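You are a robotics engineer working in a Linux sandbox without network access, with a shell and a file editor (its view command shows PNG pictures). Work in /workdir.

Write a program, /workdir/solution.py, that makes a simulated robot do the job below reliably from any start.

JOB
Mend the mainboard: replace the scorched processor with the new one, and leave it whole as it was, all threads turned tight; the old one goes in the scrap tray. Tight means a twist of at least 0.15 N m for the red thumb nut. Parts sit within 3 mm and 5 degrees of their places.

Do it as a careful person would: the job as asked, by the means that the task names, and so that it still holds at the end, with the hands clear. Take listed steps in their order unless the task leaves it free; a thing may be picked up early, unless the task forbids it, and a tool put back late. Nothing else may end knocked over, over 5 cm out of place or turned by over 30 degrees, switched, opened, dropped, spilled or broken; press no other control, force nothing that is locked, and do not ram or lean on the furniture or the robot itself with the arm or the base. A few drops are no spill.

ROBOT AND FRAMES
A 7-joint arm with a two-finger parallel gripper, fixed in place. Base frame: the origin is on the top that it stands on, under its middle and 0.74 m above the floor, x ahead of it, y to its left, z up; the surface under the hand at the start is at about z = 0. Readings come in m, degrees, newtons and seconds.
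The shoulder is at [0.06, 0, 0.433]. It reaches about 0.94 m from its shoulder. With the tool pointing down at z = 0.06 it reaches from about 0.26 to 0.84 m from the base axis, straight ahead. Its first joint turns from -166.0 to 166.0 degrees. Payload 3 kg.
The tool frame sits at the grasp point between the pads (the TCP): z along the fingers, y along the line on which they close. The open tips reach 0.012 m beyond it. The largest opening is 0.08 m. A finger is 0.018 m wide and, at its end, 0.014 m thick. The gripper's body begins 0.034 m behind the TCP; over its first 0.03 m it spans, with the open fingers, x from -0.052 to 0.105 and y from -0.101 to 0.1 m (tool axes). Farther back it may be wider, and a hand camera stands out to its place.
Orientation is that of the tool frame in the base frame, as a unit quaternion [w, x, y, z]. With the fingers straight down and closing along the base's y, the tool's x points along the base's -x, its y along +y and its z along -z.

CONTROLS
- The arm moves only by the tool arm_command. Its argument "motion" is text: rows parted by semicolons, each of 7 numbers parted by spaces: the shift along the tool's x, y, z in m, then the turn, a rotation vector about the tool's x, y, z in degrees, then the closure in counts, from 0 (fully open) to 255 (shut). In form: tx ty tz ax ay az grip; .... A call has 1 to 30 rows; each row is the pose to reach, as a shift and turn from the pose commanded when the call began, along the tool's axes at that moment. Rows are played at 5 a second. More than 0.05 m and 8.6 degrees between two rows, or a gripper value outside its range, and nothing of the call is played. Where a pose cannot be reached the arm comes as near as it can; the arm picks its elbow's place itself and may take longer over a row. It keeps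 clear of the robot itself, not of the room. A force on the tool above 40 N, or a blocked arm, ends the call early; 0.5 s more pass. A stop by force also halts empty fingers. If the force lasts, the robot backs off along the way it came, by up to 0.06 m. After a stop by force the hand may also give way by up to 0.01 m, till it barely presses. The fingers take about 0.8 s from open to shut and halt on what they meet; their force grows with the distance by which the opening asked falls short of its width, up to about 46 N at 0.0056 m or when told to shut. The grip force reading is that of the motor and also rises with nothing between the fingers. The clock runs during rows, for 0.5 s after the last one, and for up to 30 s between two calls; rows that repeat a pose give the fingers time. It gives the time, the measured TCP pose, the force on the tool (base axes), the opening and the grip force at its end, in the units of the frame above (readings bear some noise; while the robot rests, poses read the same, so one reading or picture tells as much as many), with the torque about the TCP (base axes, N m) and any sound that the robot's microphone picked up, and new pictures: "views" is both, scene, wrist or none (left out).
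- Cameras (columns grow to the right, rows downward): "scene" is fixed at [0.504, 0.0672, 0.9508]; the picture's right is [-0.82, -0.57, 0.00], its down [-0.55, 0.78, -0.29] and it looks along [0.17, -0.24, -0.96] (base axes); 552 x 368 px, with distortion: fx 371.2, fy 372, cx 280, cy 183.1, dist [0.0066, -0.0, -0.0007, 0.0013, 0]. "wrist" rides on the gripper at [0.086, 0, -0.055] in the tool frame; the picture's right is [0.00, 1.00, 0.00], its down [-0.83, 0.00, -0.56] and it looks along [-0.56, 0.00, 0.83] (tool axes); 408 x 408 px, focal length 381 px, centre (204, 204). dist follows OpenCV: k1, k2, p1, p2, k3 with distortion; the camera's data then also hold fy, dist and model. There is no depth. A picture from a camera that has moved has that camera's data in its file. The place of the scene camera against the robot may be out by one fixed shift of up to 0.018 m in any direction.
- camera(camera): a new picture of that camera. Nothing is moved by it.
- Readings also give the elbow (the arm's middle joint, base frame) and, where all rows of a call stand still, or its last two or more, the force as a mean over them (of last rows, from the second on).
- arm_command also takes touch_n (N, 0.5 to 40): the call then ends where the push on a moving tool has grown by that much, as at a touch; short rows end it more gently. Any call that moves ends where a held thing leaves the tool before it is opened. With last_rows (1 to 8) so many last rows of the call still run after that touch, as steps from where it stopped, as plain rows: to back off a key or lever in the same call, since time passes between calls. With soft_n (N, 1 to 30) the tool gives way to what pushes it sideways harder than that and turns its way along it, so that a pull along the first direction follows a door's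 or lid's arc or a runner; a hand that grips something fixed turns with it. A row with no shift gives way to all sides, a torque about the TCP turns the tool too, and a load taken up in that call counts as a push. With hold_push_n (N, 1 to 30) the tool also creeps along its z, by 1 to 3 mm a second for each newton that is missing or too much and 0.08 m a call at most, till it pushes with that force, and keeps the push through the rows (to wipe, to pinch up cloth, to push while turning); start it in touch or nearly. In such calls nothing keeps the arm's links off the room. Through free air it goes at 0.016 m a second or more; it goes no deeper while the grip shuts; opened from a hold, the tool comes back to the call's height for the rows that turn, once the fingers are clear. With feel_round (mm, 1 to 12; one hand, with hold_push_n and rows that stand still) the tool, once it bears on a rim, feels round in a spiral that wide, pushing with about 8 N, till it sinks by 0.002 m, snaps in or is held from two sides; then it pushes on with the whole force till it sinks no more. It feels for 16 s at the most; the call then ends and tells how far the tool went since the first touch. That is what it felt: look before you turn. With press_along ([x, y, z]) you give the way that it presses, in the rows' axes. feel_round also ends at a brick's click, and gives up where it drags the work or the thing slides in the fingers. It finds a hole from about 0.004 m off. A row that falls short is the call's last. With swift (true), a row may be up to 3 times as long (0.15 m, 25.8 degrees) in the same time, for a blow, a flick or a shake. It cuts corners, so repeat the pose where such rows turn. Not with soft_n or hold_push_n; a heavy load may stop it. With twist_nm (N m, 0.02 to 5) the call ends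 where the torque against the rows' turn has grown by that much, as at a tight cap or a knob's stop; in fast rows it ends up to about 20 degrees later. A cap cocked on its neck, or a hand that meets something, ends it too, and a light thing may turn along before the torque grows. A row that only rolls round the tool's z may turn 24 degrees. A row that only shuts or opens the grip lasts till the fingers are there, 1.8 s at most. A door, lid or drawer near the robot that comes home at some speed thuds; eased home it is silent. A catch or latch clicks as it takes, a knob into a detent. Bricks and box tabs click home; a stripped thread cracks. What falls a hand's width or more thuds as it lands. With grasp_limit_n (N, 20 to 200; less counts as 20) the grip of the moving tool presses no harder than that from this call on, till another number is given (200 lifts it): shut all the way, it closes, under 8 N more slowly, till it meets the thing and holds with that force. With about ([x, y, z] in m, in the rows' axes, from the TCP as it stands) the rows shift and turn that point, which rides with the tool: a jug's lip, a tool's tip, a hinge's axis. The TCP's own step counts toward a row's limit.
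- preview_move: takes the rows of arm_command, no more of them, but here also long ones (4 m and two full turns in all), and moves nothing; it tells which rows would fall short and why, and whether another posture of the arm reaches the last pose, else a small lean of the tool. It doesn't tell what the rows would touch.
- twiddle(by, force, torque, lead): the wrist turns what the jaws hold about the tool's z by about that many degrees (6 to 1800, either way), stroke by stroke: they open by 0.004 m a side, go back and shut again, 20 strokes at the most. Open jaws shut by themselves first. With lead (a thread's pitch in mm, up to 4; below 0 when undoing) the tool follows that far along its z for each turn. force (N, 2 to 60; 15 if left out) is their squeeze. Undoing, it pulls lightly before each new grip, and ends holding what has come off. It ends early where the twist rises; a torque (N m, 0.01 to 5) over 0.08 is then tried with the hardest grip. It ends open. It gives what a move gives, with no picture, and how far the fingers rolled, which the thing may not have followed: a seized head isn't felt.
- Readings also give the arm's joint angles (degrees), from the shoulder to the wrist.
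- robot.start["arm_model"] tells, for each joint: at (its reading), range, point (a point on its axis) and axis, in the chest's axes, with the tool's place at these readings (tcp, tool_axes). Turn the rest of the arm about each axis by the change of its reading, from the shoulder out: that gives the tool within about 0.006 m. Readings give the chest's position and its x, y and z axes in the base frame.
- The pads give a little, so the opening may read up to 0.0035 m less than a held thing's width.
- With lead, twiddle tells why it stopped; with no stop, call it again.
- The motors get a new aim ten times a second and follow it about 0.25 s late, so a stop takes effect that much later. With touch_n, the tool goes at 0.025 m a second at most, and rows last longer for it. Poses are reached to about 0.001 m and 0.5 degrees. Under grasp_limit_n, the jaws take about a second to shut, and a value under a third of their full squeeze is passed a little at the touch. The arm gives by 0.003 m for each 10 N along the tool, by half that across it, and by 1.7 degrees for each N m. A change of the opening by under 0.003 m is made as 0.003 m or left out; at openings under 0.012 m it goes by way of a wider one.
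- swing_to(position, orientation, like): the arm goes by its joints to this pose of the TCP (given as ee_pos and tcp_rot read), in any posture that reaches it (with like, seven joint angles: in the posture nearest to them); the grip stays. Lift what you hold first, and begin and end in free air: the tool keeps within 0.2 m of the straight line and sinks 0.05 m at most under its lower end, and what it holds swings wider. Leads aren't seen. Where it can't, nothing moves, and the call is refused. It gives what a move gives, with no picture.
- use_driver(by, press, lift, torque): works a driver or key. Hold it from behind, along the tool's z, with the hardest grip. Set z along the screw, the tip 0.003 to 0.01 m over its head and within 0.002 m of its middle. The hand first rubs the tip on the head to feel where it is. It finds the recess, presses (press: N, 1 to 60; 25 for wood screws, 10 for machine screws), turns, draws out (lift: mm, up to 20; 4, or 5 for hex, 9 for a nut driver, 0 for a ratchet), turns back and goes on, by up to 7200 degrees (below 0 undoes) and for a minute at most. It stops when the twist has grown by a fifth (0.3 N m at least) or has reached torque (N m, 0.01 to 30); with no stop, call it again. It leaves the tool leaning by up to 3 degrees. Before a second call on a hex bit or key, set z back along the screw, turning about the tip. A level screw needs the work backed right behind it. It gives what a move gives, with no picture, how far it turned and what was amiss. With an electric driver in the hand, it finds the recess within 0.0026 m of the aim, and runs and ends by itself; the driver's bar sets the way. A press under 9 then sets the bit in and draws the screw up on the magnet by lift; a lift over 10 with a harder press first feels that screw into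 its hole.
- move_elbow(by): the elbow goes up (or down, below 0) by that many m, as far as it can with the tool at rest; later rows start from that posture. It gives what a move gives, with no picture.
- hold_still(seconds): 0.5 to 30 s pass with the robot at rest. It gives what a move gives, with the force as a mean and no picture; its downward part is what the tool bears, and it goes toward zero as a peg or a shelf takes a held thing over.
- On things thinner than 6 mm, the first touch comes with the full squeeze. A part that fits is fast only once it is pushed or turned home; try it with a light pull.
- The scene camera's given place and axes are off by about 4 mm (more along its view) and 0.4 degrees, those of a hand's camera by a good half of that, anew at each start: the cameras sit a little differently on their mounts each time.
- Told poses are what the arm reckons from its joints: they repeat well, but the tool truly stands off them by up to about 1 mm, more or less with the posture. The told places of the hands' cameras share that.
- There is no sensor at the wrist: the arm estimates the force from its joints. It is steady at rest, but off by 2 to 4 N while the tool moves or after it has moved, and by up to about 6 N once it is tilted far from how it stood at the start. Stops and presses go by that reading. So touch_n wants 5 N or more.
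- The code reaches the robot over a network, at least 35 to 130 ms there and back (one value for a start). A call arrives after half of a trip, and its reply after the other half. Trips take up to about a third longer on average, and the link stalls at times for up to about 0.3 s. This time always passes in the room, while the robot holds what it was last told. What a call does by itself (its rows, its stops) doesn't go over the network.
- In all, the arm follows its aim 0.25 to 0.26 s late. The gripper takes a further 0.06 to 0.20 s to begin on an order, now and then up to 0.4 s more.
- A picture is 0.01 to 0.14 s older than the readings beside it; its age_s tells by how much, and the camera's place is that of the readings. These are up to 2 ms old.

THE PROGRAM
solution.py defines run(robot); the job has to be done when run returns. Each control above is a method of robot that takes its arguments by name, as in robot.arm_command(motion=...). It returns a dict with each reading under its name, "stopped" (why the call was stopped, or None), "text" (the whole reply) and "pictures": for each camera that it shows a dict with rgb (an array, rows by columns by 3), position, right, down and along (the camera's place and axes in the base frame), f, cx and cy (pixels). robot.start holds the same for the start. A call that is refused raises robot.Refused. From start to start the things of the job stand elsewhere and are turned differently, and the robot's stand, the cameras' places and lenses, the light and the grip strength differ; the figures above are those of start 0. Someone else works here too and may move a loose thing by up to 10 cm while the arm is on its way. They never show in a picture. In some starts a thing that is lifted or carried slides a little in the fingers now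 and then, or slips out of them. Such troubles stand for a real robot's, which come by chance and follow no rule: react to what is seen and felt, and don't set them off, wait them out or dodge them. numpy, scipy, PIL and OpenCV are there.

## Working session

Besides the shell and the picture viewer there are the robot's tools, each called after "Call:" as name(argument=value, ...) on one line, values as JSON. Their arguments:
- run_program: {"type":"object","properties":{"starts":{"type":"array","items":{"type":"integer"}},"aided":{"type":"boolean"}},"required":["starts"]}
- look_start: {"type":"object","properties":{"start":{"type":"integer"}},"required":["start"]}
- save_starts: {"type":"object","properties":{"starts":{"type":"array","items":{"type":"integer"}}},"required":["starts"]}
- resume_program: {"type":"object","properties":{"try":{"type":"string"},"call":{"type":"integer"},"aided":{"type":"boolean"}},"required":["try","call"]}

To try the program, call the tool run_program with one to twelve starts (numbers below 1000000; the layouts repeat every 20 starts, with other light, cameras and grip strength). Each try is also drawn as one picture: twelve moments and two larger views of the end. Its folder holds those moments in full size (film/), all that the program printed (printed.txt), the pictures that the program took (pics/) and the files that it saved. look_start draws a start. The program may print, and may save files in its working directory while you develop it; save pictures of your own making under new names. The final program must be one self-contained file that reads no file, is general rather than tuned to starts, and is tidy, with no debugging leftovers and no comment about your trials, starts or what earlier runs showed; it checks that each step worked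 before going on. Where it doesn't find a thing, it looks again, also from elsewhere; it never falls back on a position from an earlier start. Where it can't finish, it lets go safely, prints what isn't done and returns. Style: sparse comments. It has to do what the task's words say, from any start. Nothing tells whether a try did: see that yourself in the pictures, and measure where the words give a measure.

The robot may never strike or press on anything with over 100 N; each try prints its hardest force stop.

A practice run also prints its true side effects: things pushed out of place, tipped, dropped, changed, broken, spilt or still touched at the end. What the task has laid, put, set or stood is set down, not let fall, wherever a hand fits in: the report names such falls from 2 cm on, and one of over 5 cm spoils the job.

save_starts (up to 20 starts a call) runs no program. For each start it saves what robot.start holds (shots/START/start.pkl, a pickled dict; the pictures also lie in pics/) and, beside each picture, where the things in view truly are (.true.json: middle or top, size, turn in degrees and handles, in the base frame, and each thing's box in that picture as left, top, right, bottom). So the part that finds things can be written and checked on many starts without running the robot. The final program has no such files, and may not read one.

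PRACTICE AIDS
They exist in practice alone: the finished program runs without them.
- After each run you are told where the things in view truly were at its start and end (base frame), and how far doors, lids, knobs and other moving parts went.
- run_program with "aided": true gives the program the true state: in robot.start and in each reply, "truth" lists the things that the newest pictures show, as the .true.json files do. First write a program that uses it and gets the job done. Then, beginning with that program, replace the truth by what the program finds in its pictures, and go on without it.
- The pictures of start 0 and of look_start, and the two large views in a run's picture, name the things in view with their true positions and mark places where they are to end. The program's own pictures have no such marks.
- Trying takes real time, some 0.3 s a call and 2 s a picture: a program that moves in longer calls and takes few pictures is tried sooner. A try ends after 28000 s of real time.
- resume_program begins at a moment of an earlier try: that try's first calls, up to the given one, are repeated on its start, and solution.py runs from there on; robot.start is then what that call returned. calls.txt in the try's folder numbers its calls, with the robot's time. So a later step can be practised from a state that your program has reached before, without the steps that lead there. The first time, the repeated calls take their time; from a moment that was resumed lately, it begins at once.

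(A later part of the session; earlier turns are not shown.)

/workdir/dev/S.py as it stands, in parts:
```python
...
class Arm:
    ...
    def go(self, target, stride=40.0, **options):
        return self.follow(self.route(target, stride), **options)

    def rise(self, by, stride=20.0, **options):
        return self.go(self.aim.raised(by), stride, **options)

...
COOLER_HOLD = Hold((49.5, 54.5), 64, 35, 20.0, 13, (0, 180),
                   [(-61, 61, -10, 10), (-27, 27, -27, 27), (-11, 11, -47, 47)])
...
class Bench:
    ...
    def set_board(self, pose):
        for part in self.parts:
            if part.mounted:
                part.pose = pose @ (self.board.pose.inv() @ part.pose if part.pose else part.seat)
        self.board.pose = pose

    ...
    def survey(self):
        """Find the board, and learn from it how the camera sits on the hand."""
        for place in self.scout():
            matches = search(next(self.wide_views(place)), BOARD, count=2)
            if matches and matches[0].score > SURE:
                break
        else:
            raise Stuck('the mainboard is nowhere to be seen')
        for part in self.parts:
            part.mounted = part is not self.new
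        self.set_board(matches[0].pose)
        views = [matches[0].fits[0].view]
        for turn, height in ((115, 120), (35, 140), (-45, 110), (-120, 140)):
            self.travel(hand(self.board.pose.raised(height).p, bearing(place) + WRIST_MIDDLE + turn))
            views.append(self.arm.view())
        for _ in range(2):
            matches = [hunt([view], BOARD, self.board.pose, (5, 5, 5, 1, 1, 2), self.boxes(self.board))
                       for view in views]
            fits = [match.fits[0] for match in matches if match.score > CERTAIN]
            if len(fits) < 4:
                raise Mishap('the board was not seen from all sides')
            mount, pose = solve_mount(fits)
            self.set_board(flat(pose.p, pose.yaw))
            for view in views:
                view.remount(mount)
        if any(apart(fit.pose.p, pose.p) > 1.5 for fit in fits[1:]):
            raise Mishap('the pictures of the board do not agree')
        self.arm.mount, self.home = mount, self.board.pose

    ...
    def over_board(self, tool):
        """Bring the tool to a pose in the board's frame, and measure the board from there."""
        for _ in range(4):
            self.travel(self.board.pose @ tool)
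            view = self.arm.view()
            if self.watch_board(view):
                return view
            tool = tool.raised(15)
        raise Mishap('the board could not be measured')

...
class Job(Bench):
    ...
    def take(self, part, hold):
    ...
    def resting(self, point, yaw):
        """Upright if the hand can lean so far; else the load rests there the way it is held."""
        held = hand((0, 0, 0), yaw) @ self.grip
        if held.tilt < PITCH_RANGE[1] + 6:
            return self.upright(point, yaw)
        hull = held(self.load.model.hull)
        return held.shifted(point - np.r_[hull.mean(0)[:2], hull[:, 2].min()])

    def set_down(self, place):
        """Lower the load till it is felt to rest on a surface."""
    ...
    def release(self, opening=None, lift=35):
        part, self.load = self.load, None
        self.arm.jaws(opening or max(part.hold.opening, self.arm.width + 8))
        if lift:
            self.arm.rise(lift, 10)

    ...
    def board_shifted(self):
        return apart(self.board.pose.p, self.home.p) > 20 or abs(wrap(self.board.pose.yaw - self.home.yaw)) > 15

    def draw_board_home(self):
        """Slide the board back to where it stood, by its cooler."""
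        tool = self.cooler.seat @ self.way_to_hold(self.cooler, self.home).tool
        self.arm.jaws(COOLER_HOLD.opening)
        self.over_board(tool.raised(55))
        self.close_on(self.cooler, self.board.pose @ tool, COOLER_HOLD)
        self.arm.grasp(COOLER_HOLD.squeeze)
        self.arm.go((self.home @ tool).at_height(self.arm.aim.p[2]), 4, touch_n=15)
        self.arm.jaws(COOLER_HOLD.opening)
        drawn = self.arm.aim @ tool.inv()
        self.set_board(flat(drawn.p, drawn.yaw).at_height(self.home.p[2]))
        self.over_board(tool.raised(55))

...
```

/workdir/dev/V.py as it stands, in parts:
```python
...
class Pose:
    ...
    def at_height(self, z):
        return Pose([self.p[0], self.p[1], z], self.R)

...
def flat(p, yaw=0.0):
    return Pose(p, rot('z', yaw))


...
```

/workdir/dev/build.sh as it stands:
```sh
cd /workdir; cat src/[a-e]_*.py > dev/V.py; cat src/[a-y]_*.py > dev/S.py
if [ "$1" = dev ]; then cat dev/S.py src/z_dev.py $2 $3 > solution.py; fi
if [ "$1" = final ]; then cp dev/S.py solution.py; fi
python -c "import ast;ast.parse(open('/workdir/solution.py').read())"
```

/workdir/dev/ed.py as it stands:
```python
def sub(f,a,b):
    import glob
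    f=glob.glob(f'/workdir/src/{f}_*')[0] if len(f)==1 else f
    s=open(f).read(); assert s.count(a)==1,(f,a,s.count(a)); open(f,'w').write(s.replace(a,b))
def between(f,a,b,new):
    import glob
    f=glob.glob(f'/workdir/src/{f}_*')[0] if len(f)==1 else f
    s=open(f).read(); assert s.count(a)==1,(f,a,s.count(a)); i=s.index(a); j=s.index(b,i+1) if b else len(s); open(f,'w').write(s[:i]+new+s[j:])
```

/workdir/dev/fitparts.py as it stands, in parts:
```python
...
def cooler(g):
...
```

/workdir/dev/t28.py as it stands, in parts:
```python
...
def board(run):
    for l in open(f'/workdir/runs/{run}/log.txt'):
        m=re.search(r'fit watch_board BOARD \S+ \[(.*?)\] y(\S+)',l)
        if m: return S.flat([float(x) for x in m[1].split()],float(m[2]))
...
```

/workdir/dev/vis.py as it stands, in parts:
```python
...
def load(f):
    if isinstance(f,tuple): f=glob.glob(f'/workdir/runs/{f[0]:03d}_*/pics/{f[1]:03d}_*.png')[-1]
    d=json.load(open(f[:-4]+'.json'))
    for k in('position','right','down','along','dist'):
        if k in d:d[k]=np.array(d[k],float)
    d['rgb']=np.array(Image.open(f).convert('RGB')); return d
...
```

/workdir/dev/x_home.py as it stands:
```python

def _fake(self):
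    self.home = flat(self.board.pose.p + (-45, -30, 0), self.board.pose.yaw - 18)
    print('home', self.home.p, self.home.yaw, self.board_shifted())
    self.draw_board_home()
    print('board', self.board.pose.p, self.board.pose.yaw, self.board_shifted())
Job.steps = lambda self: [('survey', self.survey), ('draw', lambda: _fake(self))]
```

Call:
run_program(starts=[336], aided=true)

```text
start 336: the program ran to its end; ended at 29 s after 14 calls; force stops 0; side effects: none; picture: runs/041_start336/film.png
truly, at the start (base frame, m): processor middle [0.675, -0.185, 0.018], turned 180.0 degrees; finned cooler middle [0.58, -0.353, 0.04], turned -180.0 degrees; red thumb nut middle [0.63, -0.353, 0.051], turned -180.0 degrees; red thumb nut middle [0.53, -0.353, 0.051], turned -180.0 degrees; scrap tray top [0.543, -0.187, 0.004], turned -123.0 degrees; scrap tray middle [0.543, -0.187, 0.011], turned -123.0 degrees; cartridge fuse middle [0.32, -0.219, 0.011], turned -180.0 degrees; chip stand middle [0.675, -0.185, 0.008], turned 180.0 degrees; fuse rest middle [0.32, -0.24, 0.005], turned 180.0 degrees; cartridge fuse middle [0.32, -0.263, 0.011], turned -180.0 degrees; ring choke middle [0.25, -0.215, 0.007], turned -180.0 degrees; mainboard middle [0.58, -0.345, 0.02], turned -180.0 degrees; ring choke middle [0.25, -0.275, 0.007], turned -180.0 degrees; triac module middle [0.185, -0.215, 0.017], turned 180.0 degrees; white triac carton middle [0.785, -0.22, 0.009], turned -90.0 degrees
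truly, at the end (base frame, m): finned cooler middle [0.58, -0.353, 0.04], turned -180.0 degrees; red thumb nut middle [0.63, -0.353, 0.051], turned -180.0 degrees; red thumb nut middle [0.53, -0.353, 0.051], turned -180.0 degrees; mainboard middle [0.58, -0.345, 0.02], turned -180.0 degrees; scrap tray middle [0.543, -0.187, 0.011], turned -123.0 degrees; leaflet middle [0.61, -0.639, 0.133], turned 180.0 degrees; white triac carton middle [0.785, -0.22, 0.009], turned -90.0 degrees; cartridge fuse middle [0.32, -0.263, 0.011], turned -180.0 degrees; fuse rest middle [0.32, -0.24, 0.005], turned 180.0 degrees; cartridge fuse middle [0.32, -0.219, 0.011], turned -180.0 degrees; blue mailer right inner wall middle [0.879, -0.259, 0.002], turned to 0.0 degrees (shut 90.0, open 0.0); dimmer cover middle [0.247, -0.445, 0.041], turned 180.0 degrees; ring choke middle [0.25, -0.275, 0.007], turned -180.0 degrees; blue mailer right wall top middle [0.912, -0.259, 0.002], turned to 0.0 degrees (shut 90.0, open 0.0); ring choke middle [0.25, -0.215, 0.007], turned -180.0 degrees; blue mailer right back ear middle [0.955, -0.345, 0.002], turned to 0.0 degrees (shut 90.0, open 0.0)
truly, parts that move: blue mailer right inner wall turns from 90 (shut) to 0 (open) degrees: 0 at the start, 0 to 0 on the way, 0 at the end; blue mailer right wall top turns from 90 (shut) to 0 (open) degrees: 0 at the start, 0 to 0 on the way, 0 at the end; blue mailer right back ear turns from 90 (shut) to 0 (open) degrees: 0 at the start, 0 to 0 on the way, 0 at the end
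```

```bash
cd /workdir && d=$(ls -d runs/* | tail -1); echo $d; sed -n '/## home/,$p' $d/log.txt | grep -v "^      T \(red\|proc\|scr\|chip\|sco\)" | cut -c1-190
```

```text
runs/041_start336
## home [ 536.45 -383.29   -0.17] -18.02224036682424 True
==== STEP 1 at call 13
==== STEP 1 at call 13
==== STEP 1 at call 13
14 t29 withdraw>clear_hand>rise  [ 581.  -353.7  250. ] y-106.4 tl0.1 F[0.4, 0.3, -1.4] Tz-0.18 w80.0/0.1 q3,7 -58,44 
Traceback (most recent call last):
  File "solution.py", line 1726, in run
    _run(spy)
    ~~~~^^^^^
  File "solution.py", line 1635, in run
    job.attempt(steps[0][1])
    ~~~~~~~~~~~^^^^^^^^^^^^^
  File "solution.py", line 1719, in _attempt2
    return _attempt(self, step, **k)
  File "solution.py", line 1610, in attempt
    return step()
  File "solution.py", line 1738, in <lambda>
    Job.steps = lambda self: [('survey', self.survey), ('draw', lambda: _fake(self))]
                                                                        ~~~~~^^^^^^
  File "solution.py", line 1736, in _fake
    self.draw_board_home()
    ~~~~~~~~~~~~~~~~~~~~^^
  File "solution.py", line 1552, in draw_board_home
    tool = self.cooler.seat @ self.way_to_hold(self.cooler, self.home).tool
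                              ~~~~~~~~~~~~~~~~^^^^^^^^^^^^^^^^^^^^^^^^
  File "solution.py", line 1229, in way_to_hold
    return min(ways_to_hold(part), key=cost)
  File "solution.py", line 1226, in cost
    + self.ground.danger(points) + distrust)
      ^^^^^^^^^^^^^^^^^^
AttributeError: 'NoneType' object has no attribute 'danger'
```

```bash
cd /workdir && sed -i 's/^def _fake(self):/def _fake(self):\n    self.plan_parking(self.cooler)/' dev/x_home.py && python - <<'E'
import json
s=json.load(open('/workdir/runs/041_start336/states.json'))['13']
open('/workdir/dev/x_slide.py','w').write(f'''
def _slide(self):
    self.arm.mount = np.array({s["mount"]})
    self.cooler.mounted = self.old.mounted = True
    self.set_board(flat((580.6, -353.2, -0.17), 0)); self.home = self.board.pose
    self.nuts[0].pose, self.nuts[1].pose = flat((566, -476, 0), 0), flat((641, -460, 0), 0)
    self.arm.closure = 255
    self.arm.grasp = lambda squeeze: setattr(self.arm, 'held_width', self.arm.width)
    self.take(self.cooler, COOLER_HOLD)
    self.set_down(self.resting(np.array((717., -312., 0.)), 45))
    self.release()
Job.steps = lambda self: [('slide', lambda: _slide(self))]
''')
E
sh dev/build.sh dev dev/x_home.py
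```

```text
(no output)
```

Call:
run_program(starts=[336], aided=true)

```text
start 336: the program ran to its end; ended at 54 s after 28 calls; force stops 0; side effects: none; picture: runs/042_start336/film.png
truly, at the start (base frame, m): processor middle [0.675, -0.185, 0.018], turned 180.0 degrees; finned cooler middle [0.58, -0.353, 0.04], turned -180.0 degrees; red thumb nut middle [0.63, -0.353, 0.051], turned -180.0 degrees; red thumb nut middle [0.53, -0.353, 0.051], turned -180.0 degrees; scrap tray top [0.543, -0.187, 0.004], turned -123.0 degrees; scrap tray middle [0.543, -0.187, 0.011], turned -123.0 degrees; cartridge fuse middle [0.32, -0.219, 0.011], turned -180.0 degrees; chip stand middle [0.675, -0.185, 0.008], turned 180.0 degrees; fuse rest middle [0.32, -0.24, 0.005], turned 180.0 degrees; cartridge fuse middle [0.32, -0.263, 0.011], turned -180.0 degrees; ring choke middle [0.25, -0.215, 0.007], turned -180.0 degrees; mainboard middle [0.58, -0.345, 0.02], turned -180.0 degrees; ring choke middle [0.25, -0.275, 0.007], turned -180.0 degrees; triac module middle [0.185, -0.215, 0.017], turned 180.0 degrees; white triac carton middle [0.785, -0.22, 0.009], turned -90.0 degrees
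truly, at the end (base frame, m): processor middle [0.675, -0.185, 0.018], turned 180.0 degrees; finned cooler middle [0.559, -0.367, 0.04], turned 172.0 degrees; red thumb nut middle [0.607, -0.375, 0.051], turned 171.0 degrees; red thumb nut middle [0.509, -0.359, 0.051], turned 171.0 degrees; scrap tray top [0.543, -0.187, 0.004], turned -123.0 degrees; mainboard middle [0.559, -0.359, 0.02], turned 171.0 degrees; scrap tray middle [0.543, -0.187, 0.011], turned -123.0 degrees; leaflet middle [0.61, -0.639, 0.133], turned 180.0 degrees; chip stand middle [0.675, -0.185, 0.008], turned 180.0 degrees; orange fuse carton middle [0.785, -0.35, 0.009], turned -90.0 degrees; white triac carton middle [0.785, -0.22, 0.009], turned -90.0 degrees; fuse rest middle [0.32, -0.24, 0.005], turned 180.0 degrees; dimmer cover middle [0.247, -0.445, 0.041], turned 180.0 degrees; blue mailer right inner wall middle [0.879, -0.259, 0.002], turned to 0.0 degrees (shut 90.0, open 0.0); ring choke middle [0.25, -0.215, 0.007], turned -180.0 degrees; blue mailer right wall top middle [0.912, -0.259, 0.002], turned to 0.0 degrees (shut 90.0, open 0.0)
truly, parts that move: blue mailer right inner wall turns from 90 (shut) to 0 (open) degrees: 0 at the start, 0 to 0 on the way, 0 at the end; blue mailer right wall top turns from 90 (shut) to 0 (open) degrees: 0 at the start, 0 to 0 on the way, 0 at the end
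```

```bash
cd /workdir && d=$(ls -d runs/* | tail -1); echo $d; sed -n '/## home/,$p' $d/log.txt | grep -v "^      T \(red\|proc\|scr\|chip\|sco\)" | cut -c1-170; sh dev/build.sh dev dev/x_slide.py
```

```text
runs/042_start336
## home [ 536.43 -383.23   -0.18] -18.0407593438472 True
17 t34 draw_board_home>jaws  [ 408.4 -245.8  370. ] y-31.2 tl0.3 F[0.8, -0.1, -0.8] Tz-0.16 w64.0/0.0 q3,7 -4,-3 
18 t38 draw_board_home>over_board>travel  [ 581.  -352.8  100.9] y-0.1 tl0.1 F[0.0, 0.6, 0.1] Tz-0.14 w64.0/0.0 q3,7 1,-33 
19 PIC wrist draw_board_home>over_board>view
      fit watch_board BOARD 0.92/254 [ 581.98 -352.88   -0.18] y0.08 tl0.0 d [ 0.55  0.36  0.    0.   -0.    0.12] *0/1 first 0.92
20 t39 draw_board_home>close_on  [ 581.8 -352.3   95.7] y-0.1 tl0.1 F[1.6, -0.5, 0.9] Tz-0.09 w64.0/0.0 q3,7 1,-32 
21 t41 draw_board_home>close_on>feel {'touch_n': 7} [ 582.2 -352.4   59.2] y-0.1 tl0.1 F[1.5, -0.8, 1.0] Tz-0.01 w64.0/0.1 q3,7 1,-32 
22 t45 draw_board_home>close_on>feel {'touch_n': 5} [ 581.7 -352.6   46.4] y-0.1 tl0.1 F[0.8, 1.3, 1.3] Tz-0.01 w64.0/0.1 q3,7 1,-32 
23 t46 draw_board_home>grasp {'grasp_limit_n': 35} [ 581.8 -353.1   46.8] y-0.1 tl0.3 F[1.6, 1.0, 0.5] Tz-0.06 w51.9/31.8 q3,7 1,-33 
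24 t48 draw_board_home {'touch_n': 15} [ 561.3 -365.9   46.9] y-8.6 tl0.3 F[-0.2, -1.8, -0.2] Tz-0.27 w51.9/31.7 q3,7 -0,-28 stopped in row 9: TOUCH now lies on the row's
25 t49 draw_board_home>jaws  [ 562.7 -364.6   46.8] y-8.1 tl0.3 F[0.8, 0.1, -0.3] Tz-0.18 w63.8/0.1 q3,7 -0,-28 
26 t52 draw_board_home>over_board>travel  [ 562.6 -364.9  101.2] y-8.1 tl0.2 F[1.1, 1.2, -1.8] Tz-0.13 w63.8/0.0 q3,7 -0,-28 
27 PIC wrist draw_board_home>over_board>view
      T finned cooler [ 559. -367.   40.] 172.0 0 [0.027, 0.054]
      T mainboard [ 559. -359.   20.] 171.0 0 [0.0, 0.041]
      fit watch_board BOARD 0.95/262 [ 559.59 -367.22   -0.18] y-8.96 tl0.0 d [-2.28 -2.41  0.    0.   -0.   -0.59] *0/1 first 0.95
## board [ 559.59 -367.22   -0.18] -8.962210875390689 True
## Done: draw
==== STEP 2 at call 27
==== STEP 2 at call 27
==== STEP 2 at call 27
28 t54 withdraw>clear_hand>rise  [ 562.8 -365.2  250.3] y-8.1 tl0.3 F[0.7, 1.6, -2.1] Tz-0.12 w63.8/0.0 q3,7 -1,-28 
```

Call:
resume_program(try="038_start336", call=95, aided=true)

```text
start 336: the program ran to its end; ended at 516 s after 0 calls; force stops 0; side effects: pc sink is still touched; picture: runs/043_start336/film.png
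truly, at the start (base frame, m): processor middle [0.675, -0.185, 0.018], turned 180.0 degrees; finned cooler middle [0.58, -0.353, 0.04], turned -180.0 degrees; red thumb nut middle [0.63, -0.353, 0.051], turned -180.0 degrees; red thumb nut middle [0.53, -0.353, 0.051], turned -180.0 degrees; scrap tray top [0.543, -0.187, 0.004], turned -123.0 degrees; scrap tray middle [0.543, -0.187, 0.011], turned -123.0 degrees; cartridge fuse middle [0.32, -0.219, 0.011], turned -180.0 degrees; chip stand middle [0.675, -0.185, 0.008], turned 180.0 degrees; fuse rest middle [0.32, -0.24, 0.005], turned 180.0 degrees; cartridge fuse middle [0.32, -0.263, 0.011], turned -180.0 degrees; ring choke middle [0.25, -0.215, 0.007], turned -180.0 degrees; mainboard middle [0.58, -0.345, 0.02], turned -180.0 degrees; ring choke middle [0.25, -0.275, 0.007], turned -180.0 degrees; triac module middle [0.185, -0.215, 0.017], turned 180.0 degrees; white triac carton middle [0.785, -0.22, 0.009], turned -90.0 degrees
truly, at the end (base frame, m): processor middle [0.675, -0.185, 0.018], turned 180.0 degrees; finned cooler middle [0.58, -0.354, 0.04], turned 180.0 degrees; scorched processor middle [0.58, -0.353, 0.024], turned -180.0 degrees; scrap tray top [0.543, -0.187, 0.004], turned -123.0 degrees; mainboard middle [0.58, -0.345, 0.02], turned 180.0 degrees; scrap tray middle [0.543, -0.187, 0.011], turned -123.0 degrees; chip stand middle [0.675, -0.185, 0.008], turned 180.0 degrees; orange fuse carton middle [0.785, -0.35, 0.009], turned -90.0 degrees; white triac carton middle [0.785, -0.22, 0.009], turned -90.0 degrees; leaflet middle [0.61, -0.639, 0.133], turned 180.0 degrees; blue mailer right inner wall middle [0.879, -0.259, 0.002], turned to 0.0 degrees (shut 90.0, open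 0.0); dimmer cover middle [0.247, -0.445, 0.041], turned 180.0 degrees; blue mailer right wall top middle [0.912, -0.259, 0.002], turned to 0.0 degrees (shut 90.0, open 0.0); blue mailer right back ear middle [0.955, -0.345, 0.002], turned to 0.0 degrees (shut 90.0, open 0.0); blue mailer right outer wall middle [0.946, -0.259, 0.002], turned to -0.0 degrees (shut 90.0, open 0.0); blue mailer right lid wing middle [0.966, -0.432, 0.002], turned to 0.0 degrees (shut 90.0, open 0.0)
truly, parts that move: blue mailer right inner wall turns from 90 (shut) to 0 (open) degrees: 0 at the start, 0 to 0 on the way, 0 at the end; blue mailer right wall top turns from 90 (shut) to 0 (open) degrees: 0 at the start, 0 to 0 on the way, 0 at the end; blue mailer right back ear turns from 90 (shut) to 0 (open) degrees: 0 at the start, 0 to 0 on the way, 0 at the end; blue mailer right outer wall turns from 90 (shut) to 0 (open) degrees: -0 at the start, -0 to -0 on the way, -0 at the end; blue mailer right lid wing turns from 90 (shut) to 0 (open) degrees: 0 at the start, 0 to 0 on the way, 0 at the end
```

```bash
cd /workdir && d=$(ls -d runs/* | tail -1); echo $d; cat $d/log.txt | grep -v "^      T \(red\|proc\|scr\|chip\|sco\)" | cut -c1-190; sh dev/build.sh final
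```

```text
runs/043_start336
Traceback (most recent call last):
  File "solution.py", line 1726, in run
    _run(spy)
    ~~~~^^^^^
  File "solution.py", line 1631, in run
    job = Job(Arm(robot))
              ~~~^^^^^^^
  File "solution.py", line 704, in __init__
    self.camera = self.pose.inv() @ View(robot.start['pictures']['wrist']).told
                                         ~~~~~~~~~~~~~~~~~~~~~~~^^^^^^^^^
KeyError: 'wrist'
```

```bash
cd /workdir/dev && python - <<'E'
from ed import *
sub('i','''        self.arm.go((self.home @ tool).at_height(self.arm.aim.p[2]), 4, touch_n=15)
''','''        self.arm.rise(1.5)
        self.arm.go((self.home @ tool).at_height(self.arm.aim.p[2]), 3, touch_n=20)
        self.arm.rise(-1.5)
''')
sub('i','''        for _ in range(2):
            if self.board_shifted():''','''        for _ in range(4):
            if self.board_shifted():''')
E
cat >> x_slide.py <<'E'
def _setup(spy):
    spy.start = dict(spy.start, pictures=spy.r.camera(camera='wrist')['pictures'])
E
cd ..; sh dev/build.sh dev dev/x_home.py
```

```text
(no output)
```

Call:
run_program(starts=[336], aided=true)

```text
start 336: the program ran to its end; ended at 60 s after 30 calls; force stops 0; side effects: pc board was pushed out of place; picture: runs/044_start336/film.png
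truly, at the start (base frame, m): processor middle [0.675, -0.185, 0.018], turned 180.0 degrees; finned cooler middle [0.58, -0.353, 0.04], turned -180.0 degrees; red thumb nut middle [0.63, -0.353, 0.051], turned -180.0 degrees; red thumb nut middle [0.53, -0.353, 0.051], turned -180.0 degrees; scrap tray top [0.543, -0.187, 0.004], turned -123.0 degrees; scrap tray middle [0.543, -0.187, 0.011], turned -123.0 degrees; cartridge fuse middle [0.32, -0.219, 0.011], turned -180.0 degrees; chip stand middle [0.675, -0.185, 0.008], turned 180.0 degrees; fuse rest middle [0.32, -0.24, 0.005], turned 180.0 degrees; cartridge fuse middle [0.32, -0.263, 0.011], turned -180.0 degrees; ring choke middle [0.25, -0.215, 0.007], turned -180.0 degrees; mainboard middle [0.58, -0.345, 0.02], turned -180.0 degrees; ring choke middle [0.25, -0.275, 0.007], turned -180.0 degrees; triac module middle [0.185, -0.215, 0.017], turned 180.0 degrees; white triac carton middle [0.785, -0.22, 0.009], turned -90.0 degrees
truly, at the end (base frame, m): processor middle [0.675, -0.185, 0.018], turned 180.0 degrees; finned cooler middle [0.534, -0.383, 0.04], turned 162.0 degrees; red thumb nut middle [0.583, -0.398, 0.051], turned 162.0 degrees; red thumb nut middle [0.488, -0.367, 0.051], turned 162.0 degrees; scrap tray top [0.543, -0.187, 0.004], turned -123.0 degrees; mainboard middle [0.538, -0.375, 0.02], turned 162.0 degrees; leaflet middle [0.61, -0.639, 0.133], turned 180.0 degrees; scrap tray middle [0.543, -0.187, 0.011], turned -123.0 degrees; chip stand middle [0.675, -0.185, 0.008], turned 180.0 degrees; orange fuse carton middle [0.785, -0.35, 0.009], turned -90.0 degrees; fuse rest middle [0.32, -0.24, 0.005], turned 180.0 degrees; cartridge fuse middle [0.32, -0.219, 0.011],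 turned -180.0 degrees; dimmer cover middle [0.247, -0.445, 0.041], turned 180.0 degrees; white triac carton middle [0.785, -0.22, 0.009], turned -90.0 degrees; ring choke middle [0.25, -0.215, 0.007], turned -180.0 degrees; blue mailer right inner wall middle [0.879, -0.259, 0.002], turned to 0.0 degrees (shut 90.0, open 0.0)
truly, parts that move: blue mailer right inner wall turns from 90 (shut) to 0 (open) degrees: 0 at the start, 0 to 0 on the way, 0 at the end
```

```bash
cd /workdir && d=$(ls -d runs/* | tail -1); echo $d; sed -n '/draw_board_home>grasp/,$p' $d/log.txt | grep -v "^      T \(red\|proc\|scr\|chip\|sco\)\|====" | cut -c1-170; sh dev/build.sh dev dev/x_slide.py
```

```text
runs/044_start336
23 t47 draw_board_home>grasp {'grasp_limit_n': 35} [ 582.  -352.5   45.8] y0.2 tl0.4 F[1.2, 3.0, -1.5] Tz-0.15 w51.9/30.9 q3,7 0,-33 
24 t48 draw_board_home>rise  [ 581.8 -352.7   45.8] y0.1 tl0.3 F[2.9, 1.3, -7.5] Tz-0.11 w51.9/32.3 q3,7 0,-33 
25 t53 draw_board_home {'touch_n': 20} [ 536.2 -383.1   45.7] y-18.1 tl0.4 F[2.1, 1.3, -7.7] Tz-0.16 w51.9/31.7 q3,7 -2,-24 
26 t53 draw_board_home>rise  [ 536.4 -383.    45.7] y-18.1 tl0.4 F[2.3, 1.4, -4.3] Tz-0.21 w51.9/31.4 q3,7 -2,-24 
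27 t55 draw_board_home>jaws  [ 536.4 -383.1   45.8] y-17.9 tl0.2 F[0.7, 1.4, 0.5] Tz-0.18 w63.8/0.0 q3,7 -2,-24 
28 t57 draw_board_home>over_board>travel  [ 536.4 -382.5  101.9] y-17.9 tl0.2 F[0.9, 0.6, -0.6] Tz-0.08 w63.8/0.1 q3,7 -3,-24 
29 PIC wrist draw_board_home>over_board>view
      T finned cooler [ 534. -383.   40.] 162.0 0 [0.027, 0.054]
      T mainboard [ 538. -375.   20.] 162.0 0 [0.0, 0.041]
      fit watch_board BOARD 0.92/257 [ 536.79 -382.46   -0.17] y-18.08 tl0.0 d [ 0.22  0.82  0.    0.   -0.   -0.07] *0/1 first 0.92
## board [ 536.79 -382.46   -0.17] -18.07629337222448 False
## Done: draw
30 t60 withdraw>clear_hand>rise  [ 535.9 -382.7  250.7] y-17.8 tl0.2 F[1.0, 1.1, -1.5] Tz-0.18 w63.8/0.0 q3,7 -5,-22 
```

Call:
resume_program(try="038_start336", call=95, aided=true)

```text
start 336: the program ran to its end; ended at 536 s after 11 calls; force stops 0; side effects: none; picture: runs/045_start336/film.png
truly, at the start (base frame, m): processor middle [0.675, -0.185, 0.018], turned 180.0 degrees; finned cooler middle [0.58, -0.353, 0.04], turned -180.0 degrees; red thumb nut middle [0.63, -0.353, 0.051], turned -180.0 degrees; red thumb nut middle [0.53, -0.353, 0.051], turned -180.0 degrees; scrap tray top [0.543, -0.187, 0.004], turned -123.0 degrees; scrap tray middle [0.543, -0.187, 0.011], turned -123.0 degrees; cartridge fuse middle [0.32, -0.219, 0.011], turned -180.0 degrees; chip stand middle [0.675, -0.185, 0.008], turned 180.0 degrees; fuse rest middle [0.32, -0.24, 0.005], turned 180.0 degrees; cartridge fuse middle [0.32, -0.263, 0.011], turned -180.0 degrees; ring choke middle [0.25, -0.215, 0.007], turned -180.0 degrees; mainboard middle [0.58, -0.345, 0.02], turned -180.0 degrees; ring choke middle [0.25, -0.275, 0.007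], turned -180.0 degrees; triac module middle [0.185, -0.215, 0.017], turned 180.0 degrees; white triac carton middle [0.785, -0.22, 0.009], turned -90.0 degrees
truly, at the end (base frame, m): processor middle [0.675, -0.185, 0.018], turned 180.0 degrees; finned cooler middle [0.716, -0.313, 0.014], turned -135.0 degrees; red thumb nut middle [0.641, -0.46, 0.019], turned 97.0 degrees; red thumb nut middle [0.566, -0.476, 0.019], turned -66.0 degrees; scorched processor middle [0.58, -0.353, 0.024], turned -180.0 degrees; orange fuse carton middle [0.785, -0.35, 0.009], turned -90.0 degrees; white triac carton middle [0.785, -0.22, 0.009], turned -90.0 degrees; mainboard middle [0.58, -0.345, 0.02], turned 180.0 degrees; chip stand middle [0.675, -0.185, 0.008], turned 180.0 degrees; blue mailer right inner wall middle [0.879, -0.259, 0.002], turned to 0.0 degrees (shut 90.0, open 0.0); blue mailer right wall top middle [0.912, -0.259, 0.002], turned to 0.0 degrees (shut 90.0, open 0.0); blue mailer right outer wall middle [0.946, -0.259, 0.002], turned to -0.0 degrees (shut 90.0, open 0.0); blue mailer right back ear middle [0.955, -0.345, 0.002], turned to 0.0 degrees (shut 90.0, open 0.0); blue mailer right front ear middle [0.955, -0.173, 0.002], turned to -0.0 degrees (shut 90.0, open 0.0); blue mailer right lid wing middle [0.966, -0.432, 0.002], turned to 0.0 degrees (shut 90.0, open 0.0); leaflet middle [0.61, -0.639, 0.133], turned 180.0 degrees
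truly, parts that move: blue mailer right inner wall turns from 90 (shut) to 0 (open) degrees: 0 at the start, 0 to 0 on the way, 0 at the end; blue mailer right wall top turns from 90 (shut) to 0 (open) degrees: 0 at the start, 0 to 0 on the way, 0 at the end; blue mailer right back ear turns from 90 (shut) to 0 (open) degrees: 0 at the start, 0 to 0 on the way, 0 at the end; blue mailer right outer wall turns from 90 (shut) to 0 (open) degrees: -0 at the start, -0 to -0 on the way, -0 at the end; blue mailer right lid wing turns from 90 (shut) to 0 (open) degrees: 0 at the start, 0 to 0 on the way, 0 at the end; blue mailer right front ear turns from 90 (shut) to 0 (open) degrees: -0 at the start, -0 to -0 on the way, -0 at the end; blue mailer back wall turns from 90 (shut) to 0 (open) degrees: -0 at the start, -0 to -0 on the way, -0 at the end
```

```bash
cd /workdir && d=$(ls -d runs/* | tail -1); echo $d; cat $d/log.txt | grep -v "^      T \(red\|proc\|scr\|chip\|sco\)\|====" | cut -c1-190; sh dev/build.sh final
```

```text
runs/045_start336
1 t520 take>rise {'touch_n': 12} [ 580.8 -353.    77. ] y-0.1 tl0.1 F[1.1, 1.6, -3.8] Tz-0.22 w51.9/32.0 q3,7 -7,-41 
2 PIC wrist take>view
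      T finned cooler [ 580. -354.   70.] 180.0 0 [0.057, 0.084]
      T mainboard [ 580. -345.   20.] 180.0 0 [0.0, 0.041]
      fit watch_load COOLER 0.79/158 [ 580.81 -353.65   57.45] y-0.08 tl0.0 d [-0.31 -0.76 -0.62 -0.02  0.01  0.06] grip [-0.15 -0.75 19.45] *0/20 first 0.79
3 t523 set_down>travel  [ 715.9 -310.6   62.2] y45.2 tl0.1 F[2.1, -0.3, -1.6] Tz-0.12 w51.9/31.8 q3,7 2,-69 
4 PIC wrist set_down>view
      T finned cooler [ 715. -312.   56.] -135.0 0 [0.042, 0.069]
      fit watch_load COOLER 0.75/158 [ 717.02 -311.13   42.22] y45.18 tl0.0 d [-0.75 -0.04  0.42  0.   -0.07 -0.  ] grip [-0.93 -0.79 19.87] *0/20 first 0.75
5 t524 set_down  [ 715.3 -311.2   62.6] y45.2 tl0.1 F[0.7, 0.4, -1.4] Tz-0.09 w51.9/31.9 q3,7 2,-69 
6 t527 set_down>feel {'touch_n': 7} [ 715.8 -311.6   32.8] y45.2 tl0.1 F[0.7, 0.9, -0.8] Tz-0.14 w51.9/32.0 q3,7 2,-69 
7 t531 set_down>feel {'touch_n': 5} [ 716.5 -311.7   20.3] y45.2 tl0.1 F[0.6, 0.4, 1.3] Tz-0.06 w51.9/31.4 q3,7 2,-69 stopped in row 17: TOUCH now lies on the row's line, as far along as the
8 t532 release>jaws  [ 716.5 -311.7   20.2] y45.2 tl0.1 F[1.3, 0.4, 0.8] Tz-0.05 w63.8/0.1 q3,7 2,-69 
9 t533 release>rise  [ 715.5 -311.6   55.1] y45.2 tl0.1 F[3.2, 0.9, -1.5] Tz-0.17 w63.8/0.1 q3,7 2,-69 
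## Done: slide
10 t536 withdraw>clear_hand>rise  [ 715.  -311.5  249.2] y45.2 tl0.3 F[1.8, 0.6, 0.1] Tz-0.11 w63.8/0.0 q3,7 3,-69 
```

```bash
cd /workdir && sed -i 's/^    self.arm.closure = 255/    self.arm.closure = 255; self.cooler.pose = self.cooler.pose.raised(15)/' dev/x_slide.py && sh dev/build.sh dev dev/x_slide.py
```

```text
(no output)
```

Call:
resume_program(try="038_start336", call=96, aided=true)

```text
start 336: the program ran to its end; ended at 537 s after 11 calls; force stops 0; side effects: none; picture: runs/046_start336/film.png
truly, at the start (base frame, m): processor middle [0.675, -0.185, 0.018], turned 180.0 degrees; finned cooler middle [0.58, -0.353, 0.04], turned -180.0 degrees; red thumb nut middle [0.63, -0.353, 0.051], turned -180.0 degrees; red thumb nut middle [0.53, -0.353, 0.051], turned -180.0 degrees; scrap tray top [0.543, -0.187, 0.004], turned -123.0 degrees; scrap tray middle [0.543, -0.187, 0.011], turned -123.0 degrees; cartridge fuse middle [0.32, -0.219, 0.011], turned -180.0 degrees; chip stand middle [0.675, -0.185, 0.008], turned 180.0 degrees; fuse rest middle [0.32, -0.24, 0.005], turned 180.0 degrees; cartridge fuse middle [0.32, -0.263, 0.011], turned -180.0 degrees; ring choke middle [0.25, -0.215, 0.007], turned -180.0 degrees; mainboard middle [0.58, -0.345, 0.02], turned -180.0 degrees; ring choke middle [0.25, -0.275, 0.007], turned -180.0 degrees; triac module middle [0.185, -0.215, 0.017], turned 180.0 degrees; white triac carton middle [0.785, -0.22, 0.009], turned -90.0 degrees
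truly, at the end (base frame, m): processor middle [0.675, -0.185, 0.018], turned 180.0 degrees; finned cooler middle [0.716, -0.313, 0.014], turned -135.0 degrees; red thumb nut middle [0.641, -0.46, 0.019], turned 97.0 degrees; red thumb nut middle [0.566, -0.476, 0.019], turned -66.0 degrees; scorched processor middle [0.58, -0.353, 0.024], turned -180.0 degrees; orange fuse carton middle [0.785, -0.35, 0.009], turned -90.0 degrees; white triac carton middle [0.785, -0.22, 0.009], turned -90.0 degrees; mainboard middle [0.58, -0.345, 0.02], turned 180.0 degrees; chip stand middle [0.675, -0.185, 0.008], turned 180.0 degrees; blue mailer right inner wall middle [0.879, -0.259, 0.002], turned to 0.0 degrees (shut 90.0, open 0.0); blue mailer right wall top middle [0.912, -0.259, 0.002], turned to 0.0 degrees (shut 90.0, open 0.0); blue mailer right outer wall middle [0.946, -0.259, 0.002], turned to -0.0 degrees (shut 90.0, open 0.0); blue mailer right back ear middle [0.955, -0.345, 0.002], turned to 0.0 degrees (shut 90.0, open 0.0); blue mailer right lid wing middle [0.966, -0.432, 0.002], turned to 0.0 degrees (shut 90.0, open 0.0); blue mailer right front ear middle [0.955, -0.173, 0.002], turned to -0.0 degrees (shut 90.0, open 0.0); leaflet middle [0.61, -0.639, 0.133], turned 180.0 degrees
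truly, parts that move: blue mailer right inner wall turns from 90 (shut) to 0 (open) degrees: 0 at the start, 0 to 0 on the way, 0 at the end; blue mailer right wall top turns from 90 (shut) to 0 (open) degrees: 0 at the start, 0 to 0 on the way, 0 at the end; blue mailer right back ear turns from 90 (shut) to 0 (open) degrees: 0 at the start, 0 to 0 on the way, 0 at the end; blue mailer right outer wall turns from 90 (shut) to 0 (open) degrees: -0 at the start, -0 to -0 on the way, -0 at the end; blue mailer right lid wing turns from 90 (shut) to 0 (open) degrees: 0 at the start, 0 to 0 on the way, 0 at the end; blue mailer right front ear turns from 90 (shut) to 0 (open) degrees: -0 at the start, -0 to -0 on the way, -0 at the end; blue mailer back wall turns from 90 (shut) to 0 (open) degrees: -0 at the start, -0 to -0 on the way, -0 at the end
```

```bash
cd /workdir && d=$(ls -d runs/* | tail -1); echo $d; cat $d/log.txt | grep -v "^      T \(red\|proc\|scr\|chip\|sco\)\|====" | cut -c1-170; sh dev/build.sh final; awk 'length>120' solution.py; cp solution.py dev/final_047.py; cp -r src src_v11
```

```text
runs/046_start336
1 t520 take>rise {'touch_n': 12} [ 581.  -352.8   77.5] y-0.1 tl0.1 F[1.0, -1.1, -2.4] Tz-0.19 w51.7/31.2 q3,7 -7,-41 
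2 PIC wrist take>view
      T finned cooler [ 580. -353.   62.] 180.0 0 [0.048, 0.075]
      T mainboard [ 580. -345.   20.] 180.0 0 [0.0, 0.041]
      fit watch_load COOLER 0.84/182 [ 580.83 -353.47   48.79] y-0.11 tl0.0 d [ 0.37 -0.75  0.98 -0.02  0.07  0.12] grip [ 0.15 -0.73 28.55] *4/20 first 0.24
3 t524 set_down>travel  [ 716.2 -310.4   71.7] y45.1 tl0.2 F[1.2, 0.9, -1.6] Tz-0.17 w51.7/31.3 q3,7 2,-69 
4 PIC wrist set_down>view
      T finned cooler [ 715. -312.   56.] -135.0 0 [0.043, 0.07]
      fit watch_load COOLER 0.78/182 [ 717.14 -311.39   43.05] y45.12 tl0.2 d [-0.54 -0.04  0.34 -0.03 -0.05 -0.08] grip [-0.42 -0.76 28.88] *0/20 first 0.78
5 t525 set_down  [ 716.2 -310.5   71.7] y45.1 tl0.2 F[1.3, 0.9, -1.6] Tz-0.16 w51.7/31.0 q3,7 2,-69 
6 t527 set_down>feel {'touch_n': 7} [ 716.5 -311.3   42.6] y45.1 tl0.2 F[0.3, 1.4, -0.6] Tz-0.29 w51.7/30.9 q3,7 2,-69 
7 t532 set_down>feel {'touch_n': 5} [ 716.4 -311.9   29.3] y45.1 tl0.2 F[0.4, 0.3, 0.6] Tz-0.12 w51.7/30.8 q3,7 2,-69 stopped in row 17: TOUCH now lies on the row's line,
8 t532 release>jaws  [ 716.4 -311.9   29.3] y45.1 tl0.2 F[0.7, 0.2, 0.4] Tz-0.14 w63.6/0.1 q3,7 2,-69 
9 t534 release>rise  [ 715.9 -311.3   63.7] y45.1 tl0.1 F[0.2, 0.8, -0.5] Tz-0.12 w63.6/0.1 q3,7 2,-69 
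## Done: slide
10 t537 withdraw>clear_hand>rise  [ 716.  -312.3  250.4] y45.0 tl0.1 F[0.2, 0.0, -2.2] Tz-0.15 w63.6/0.0 q3,7 3,-69 
```

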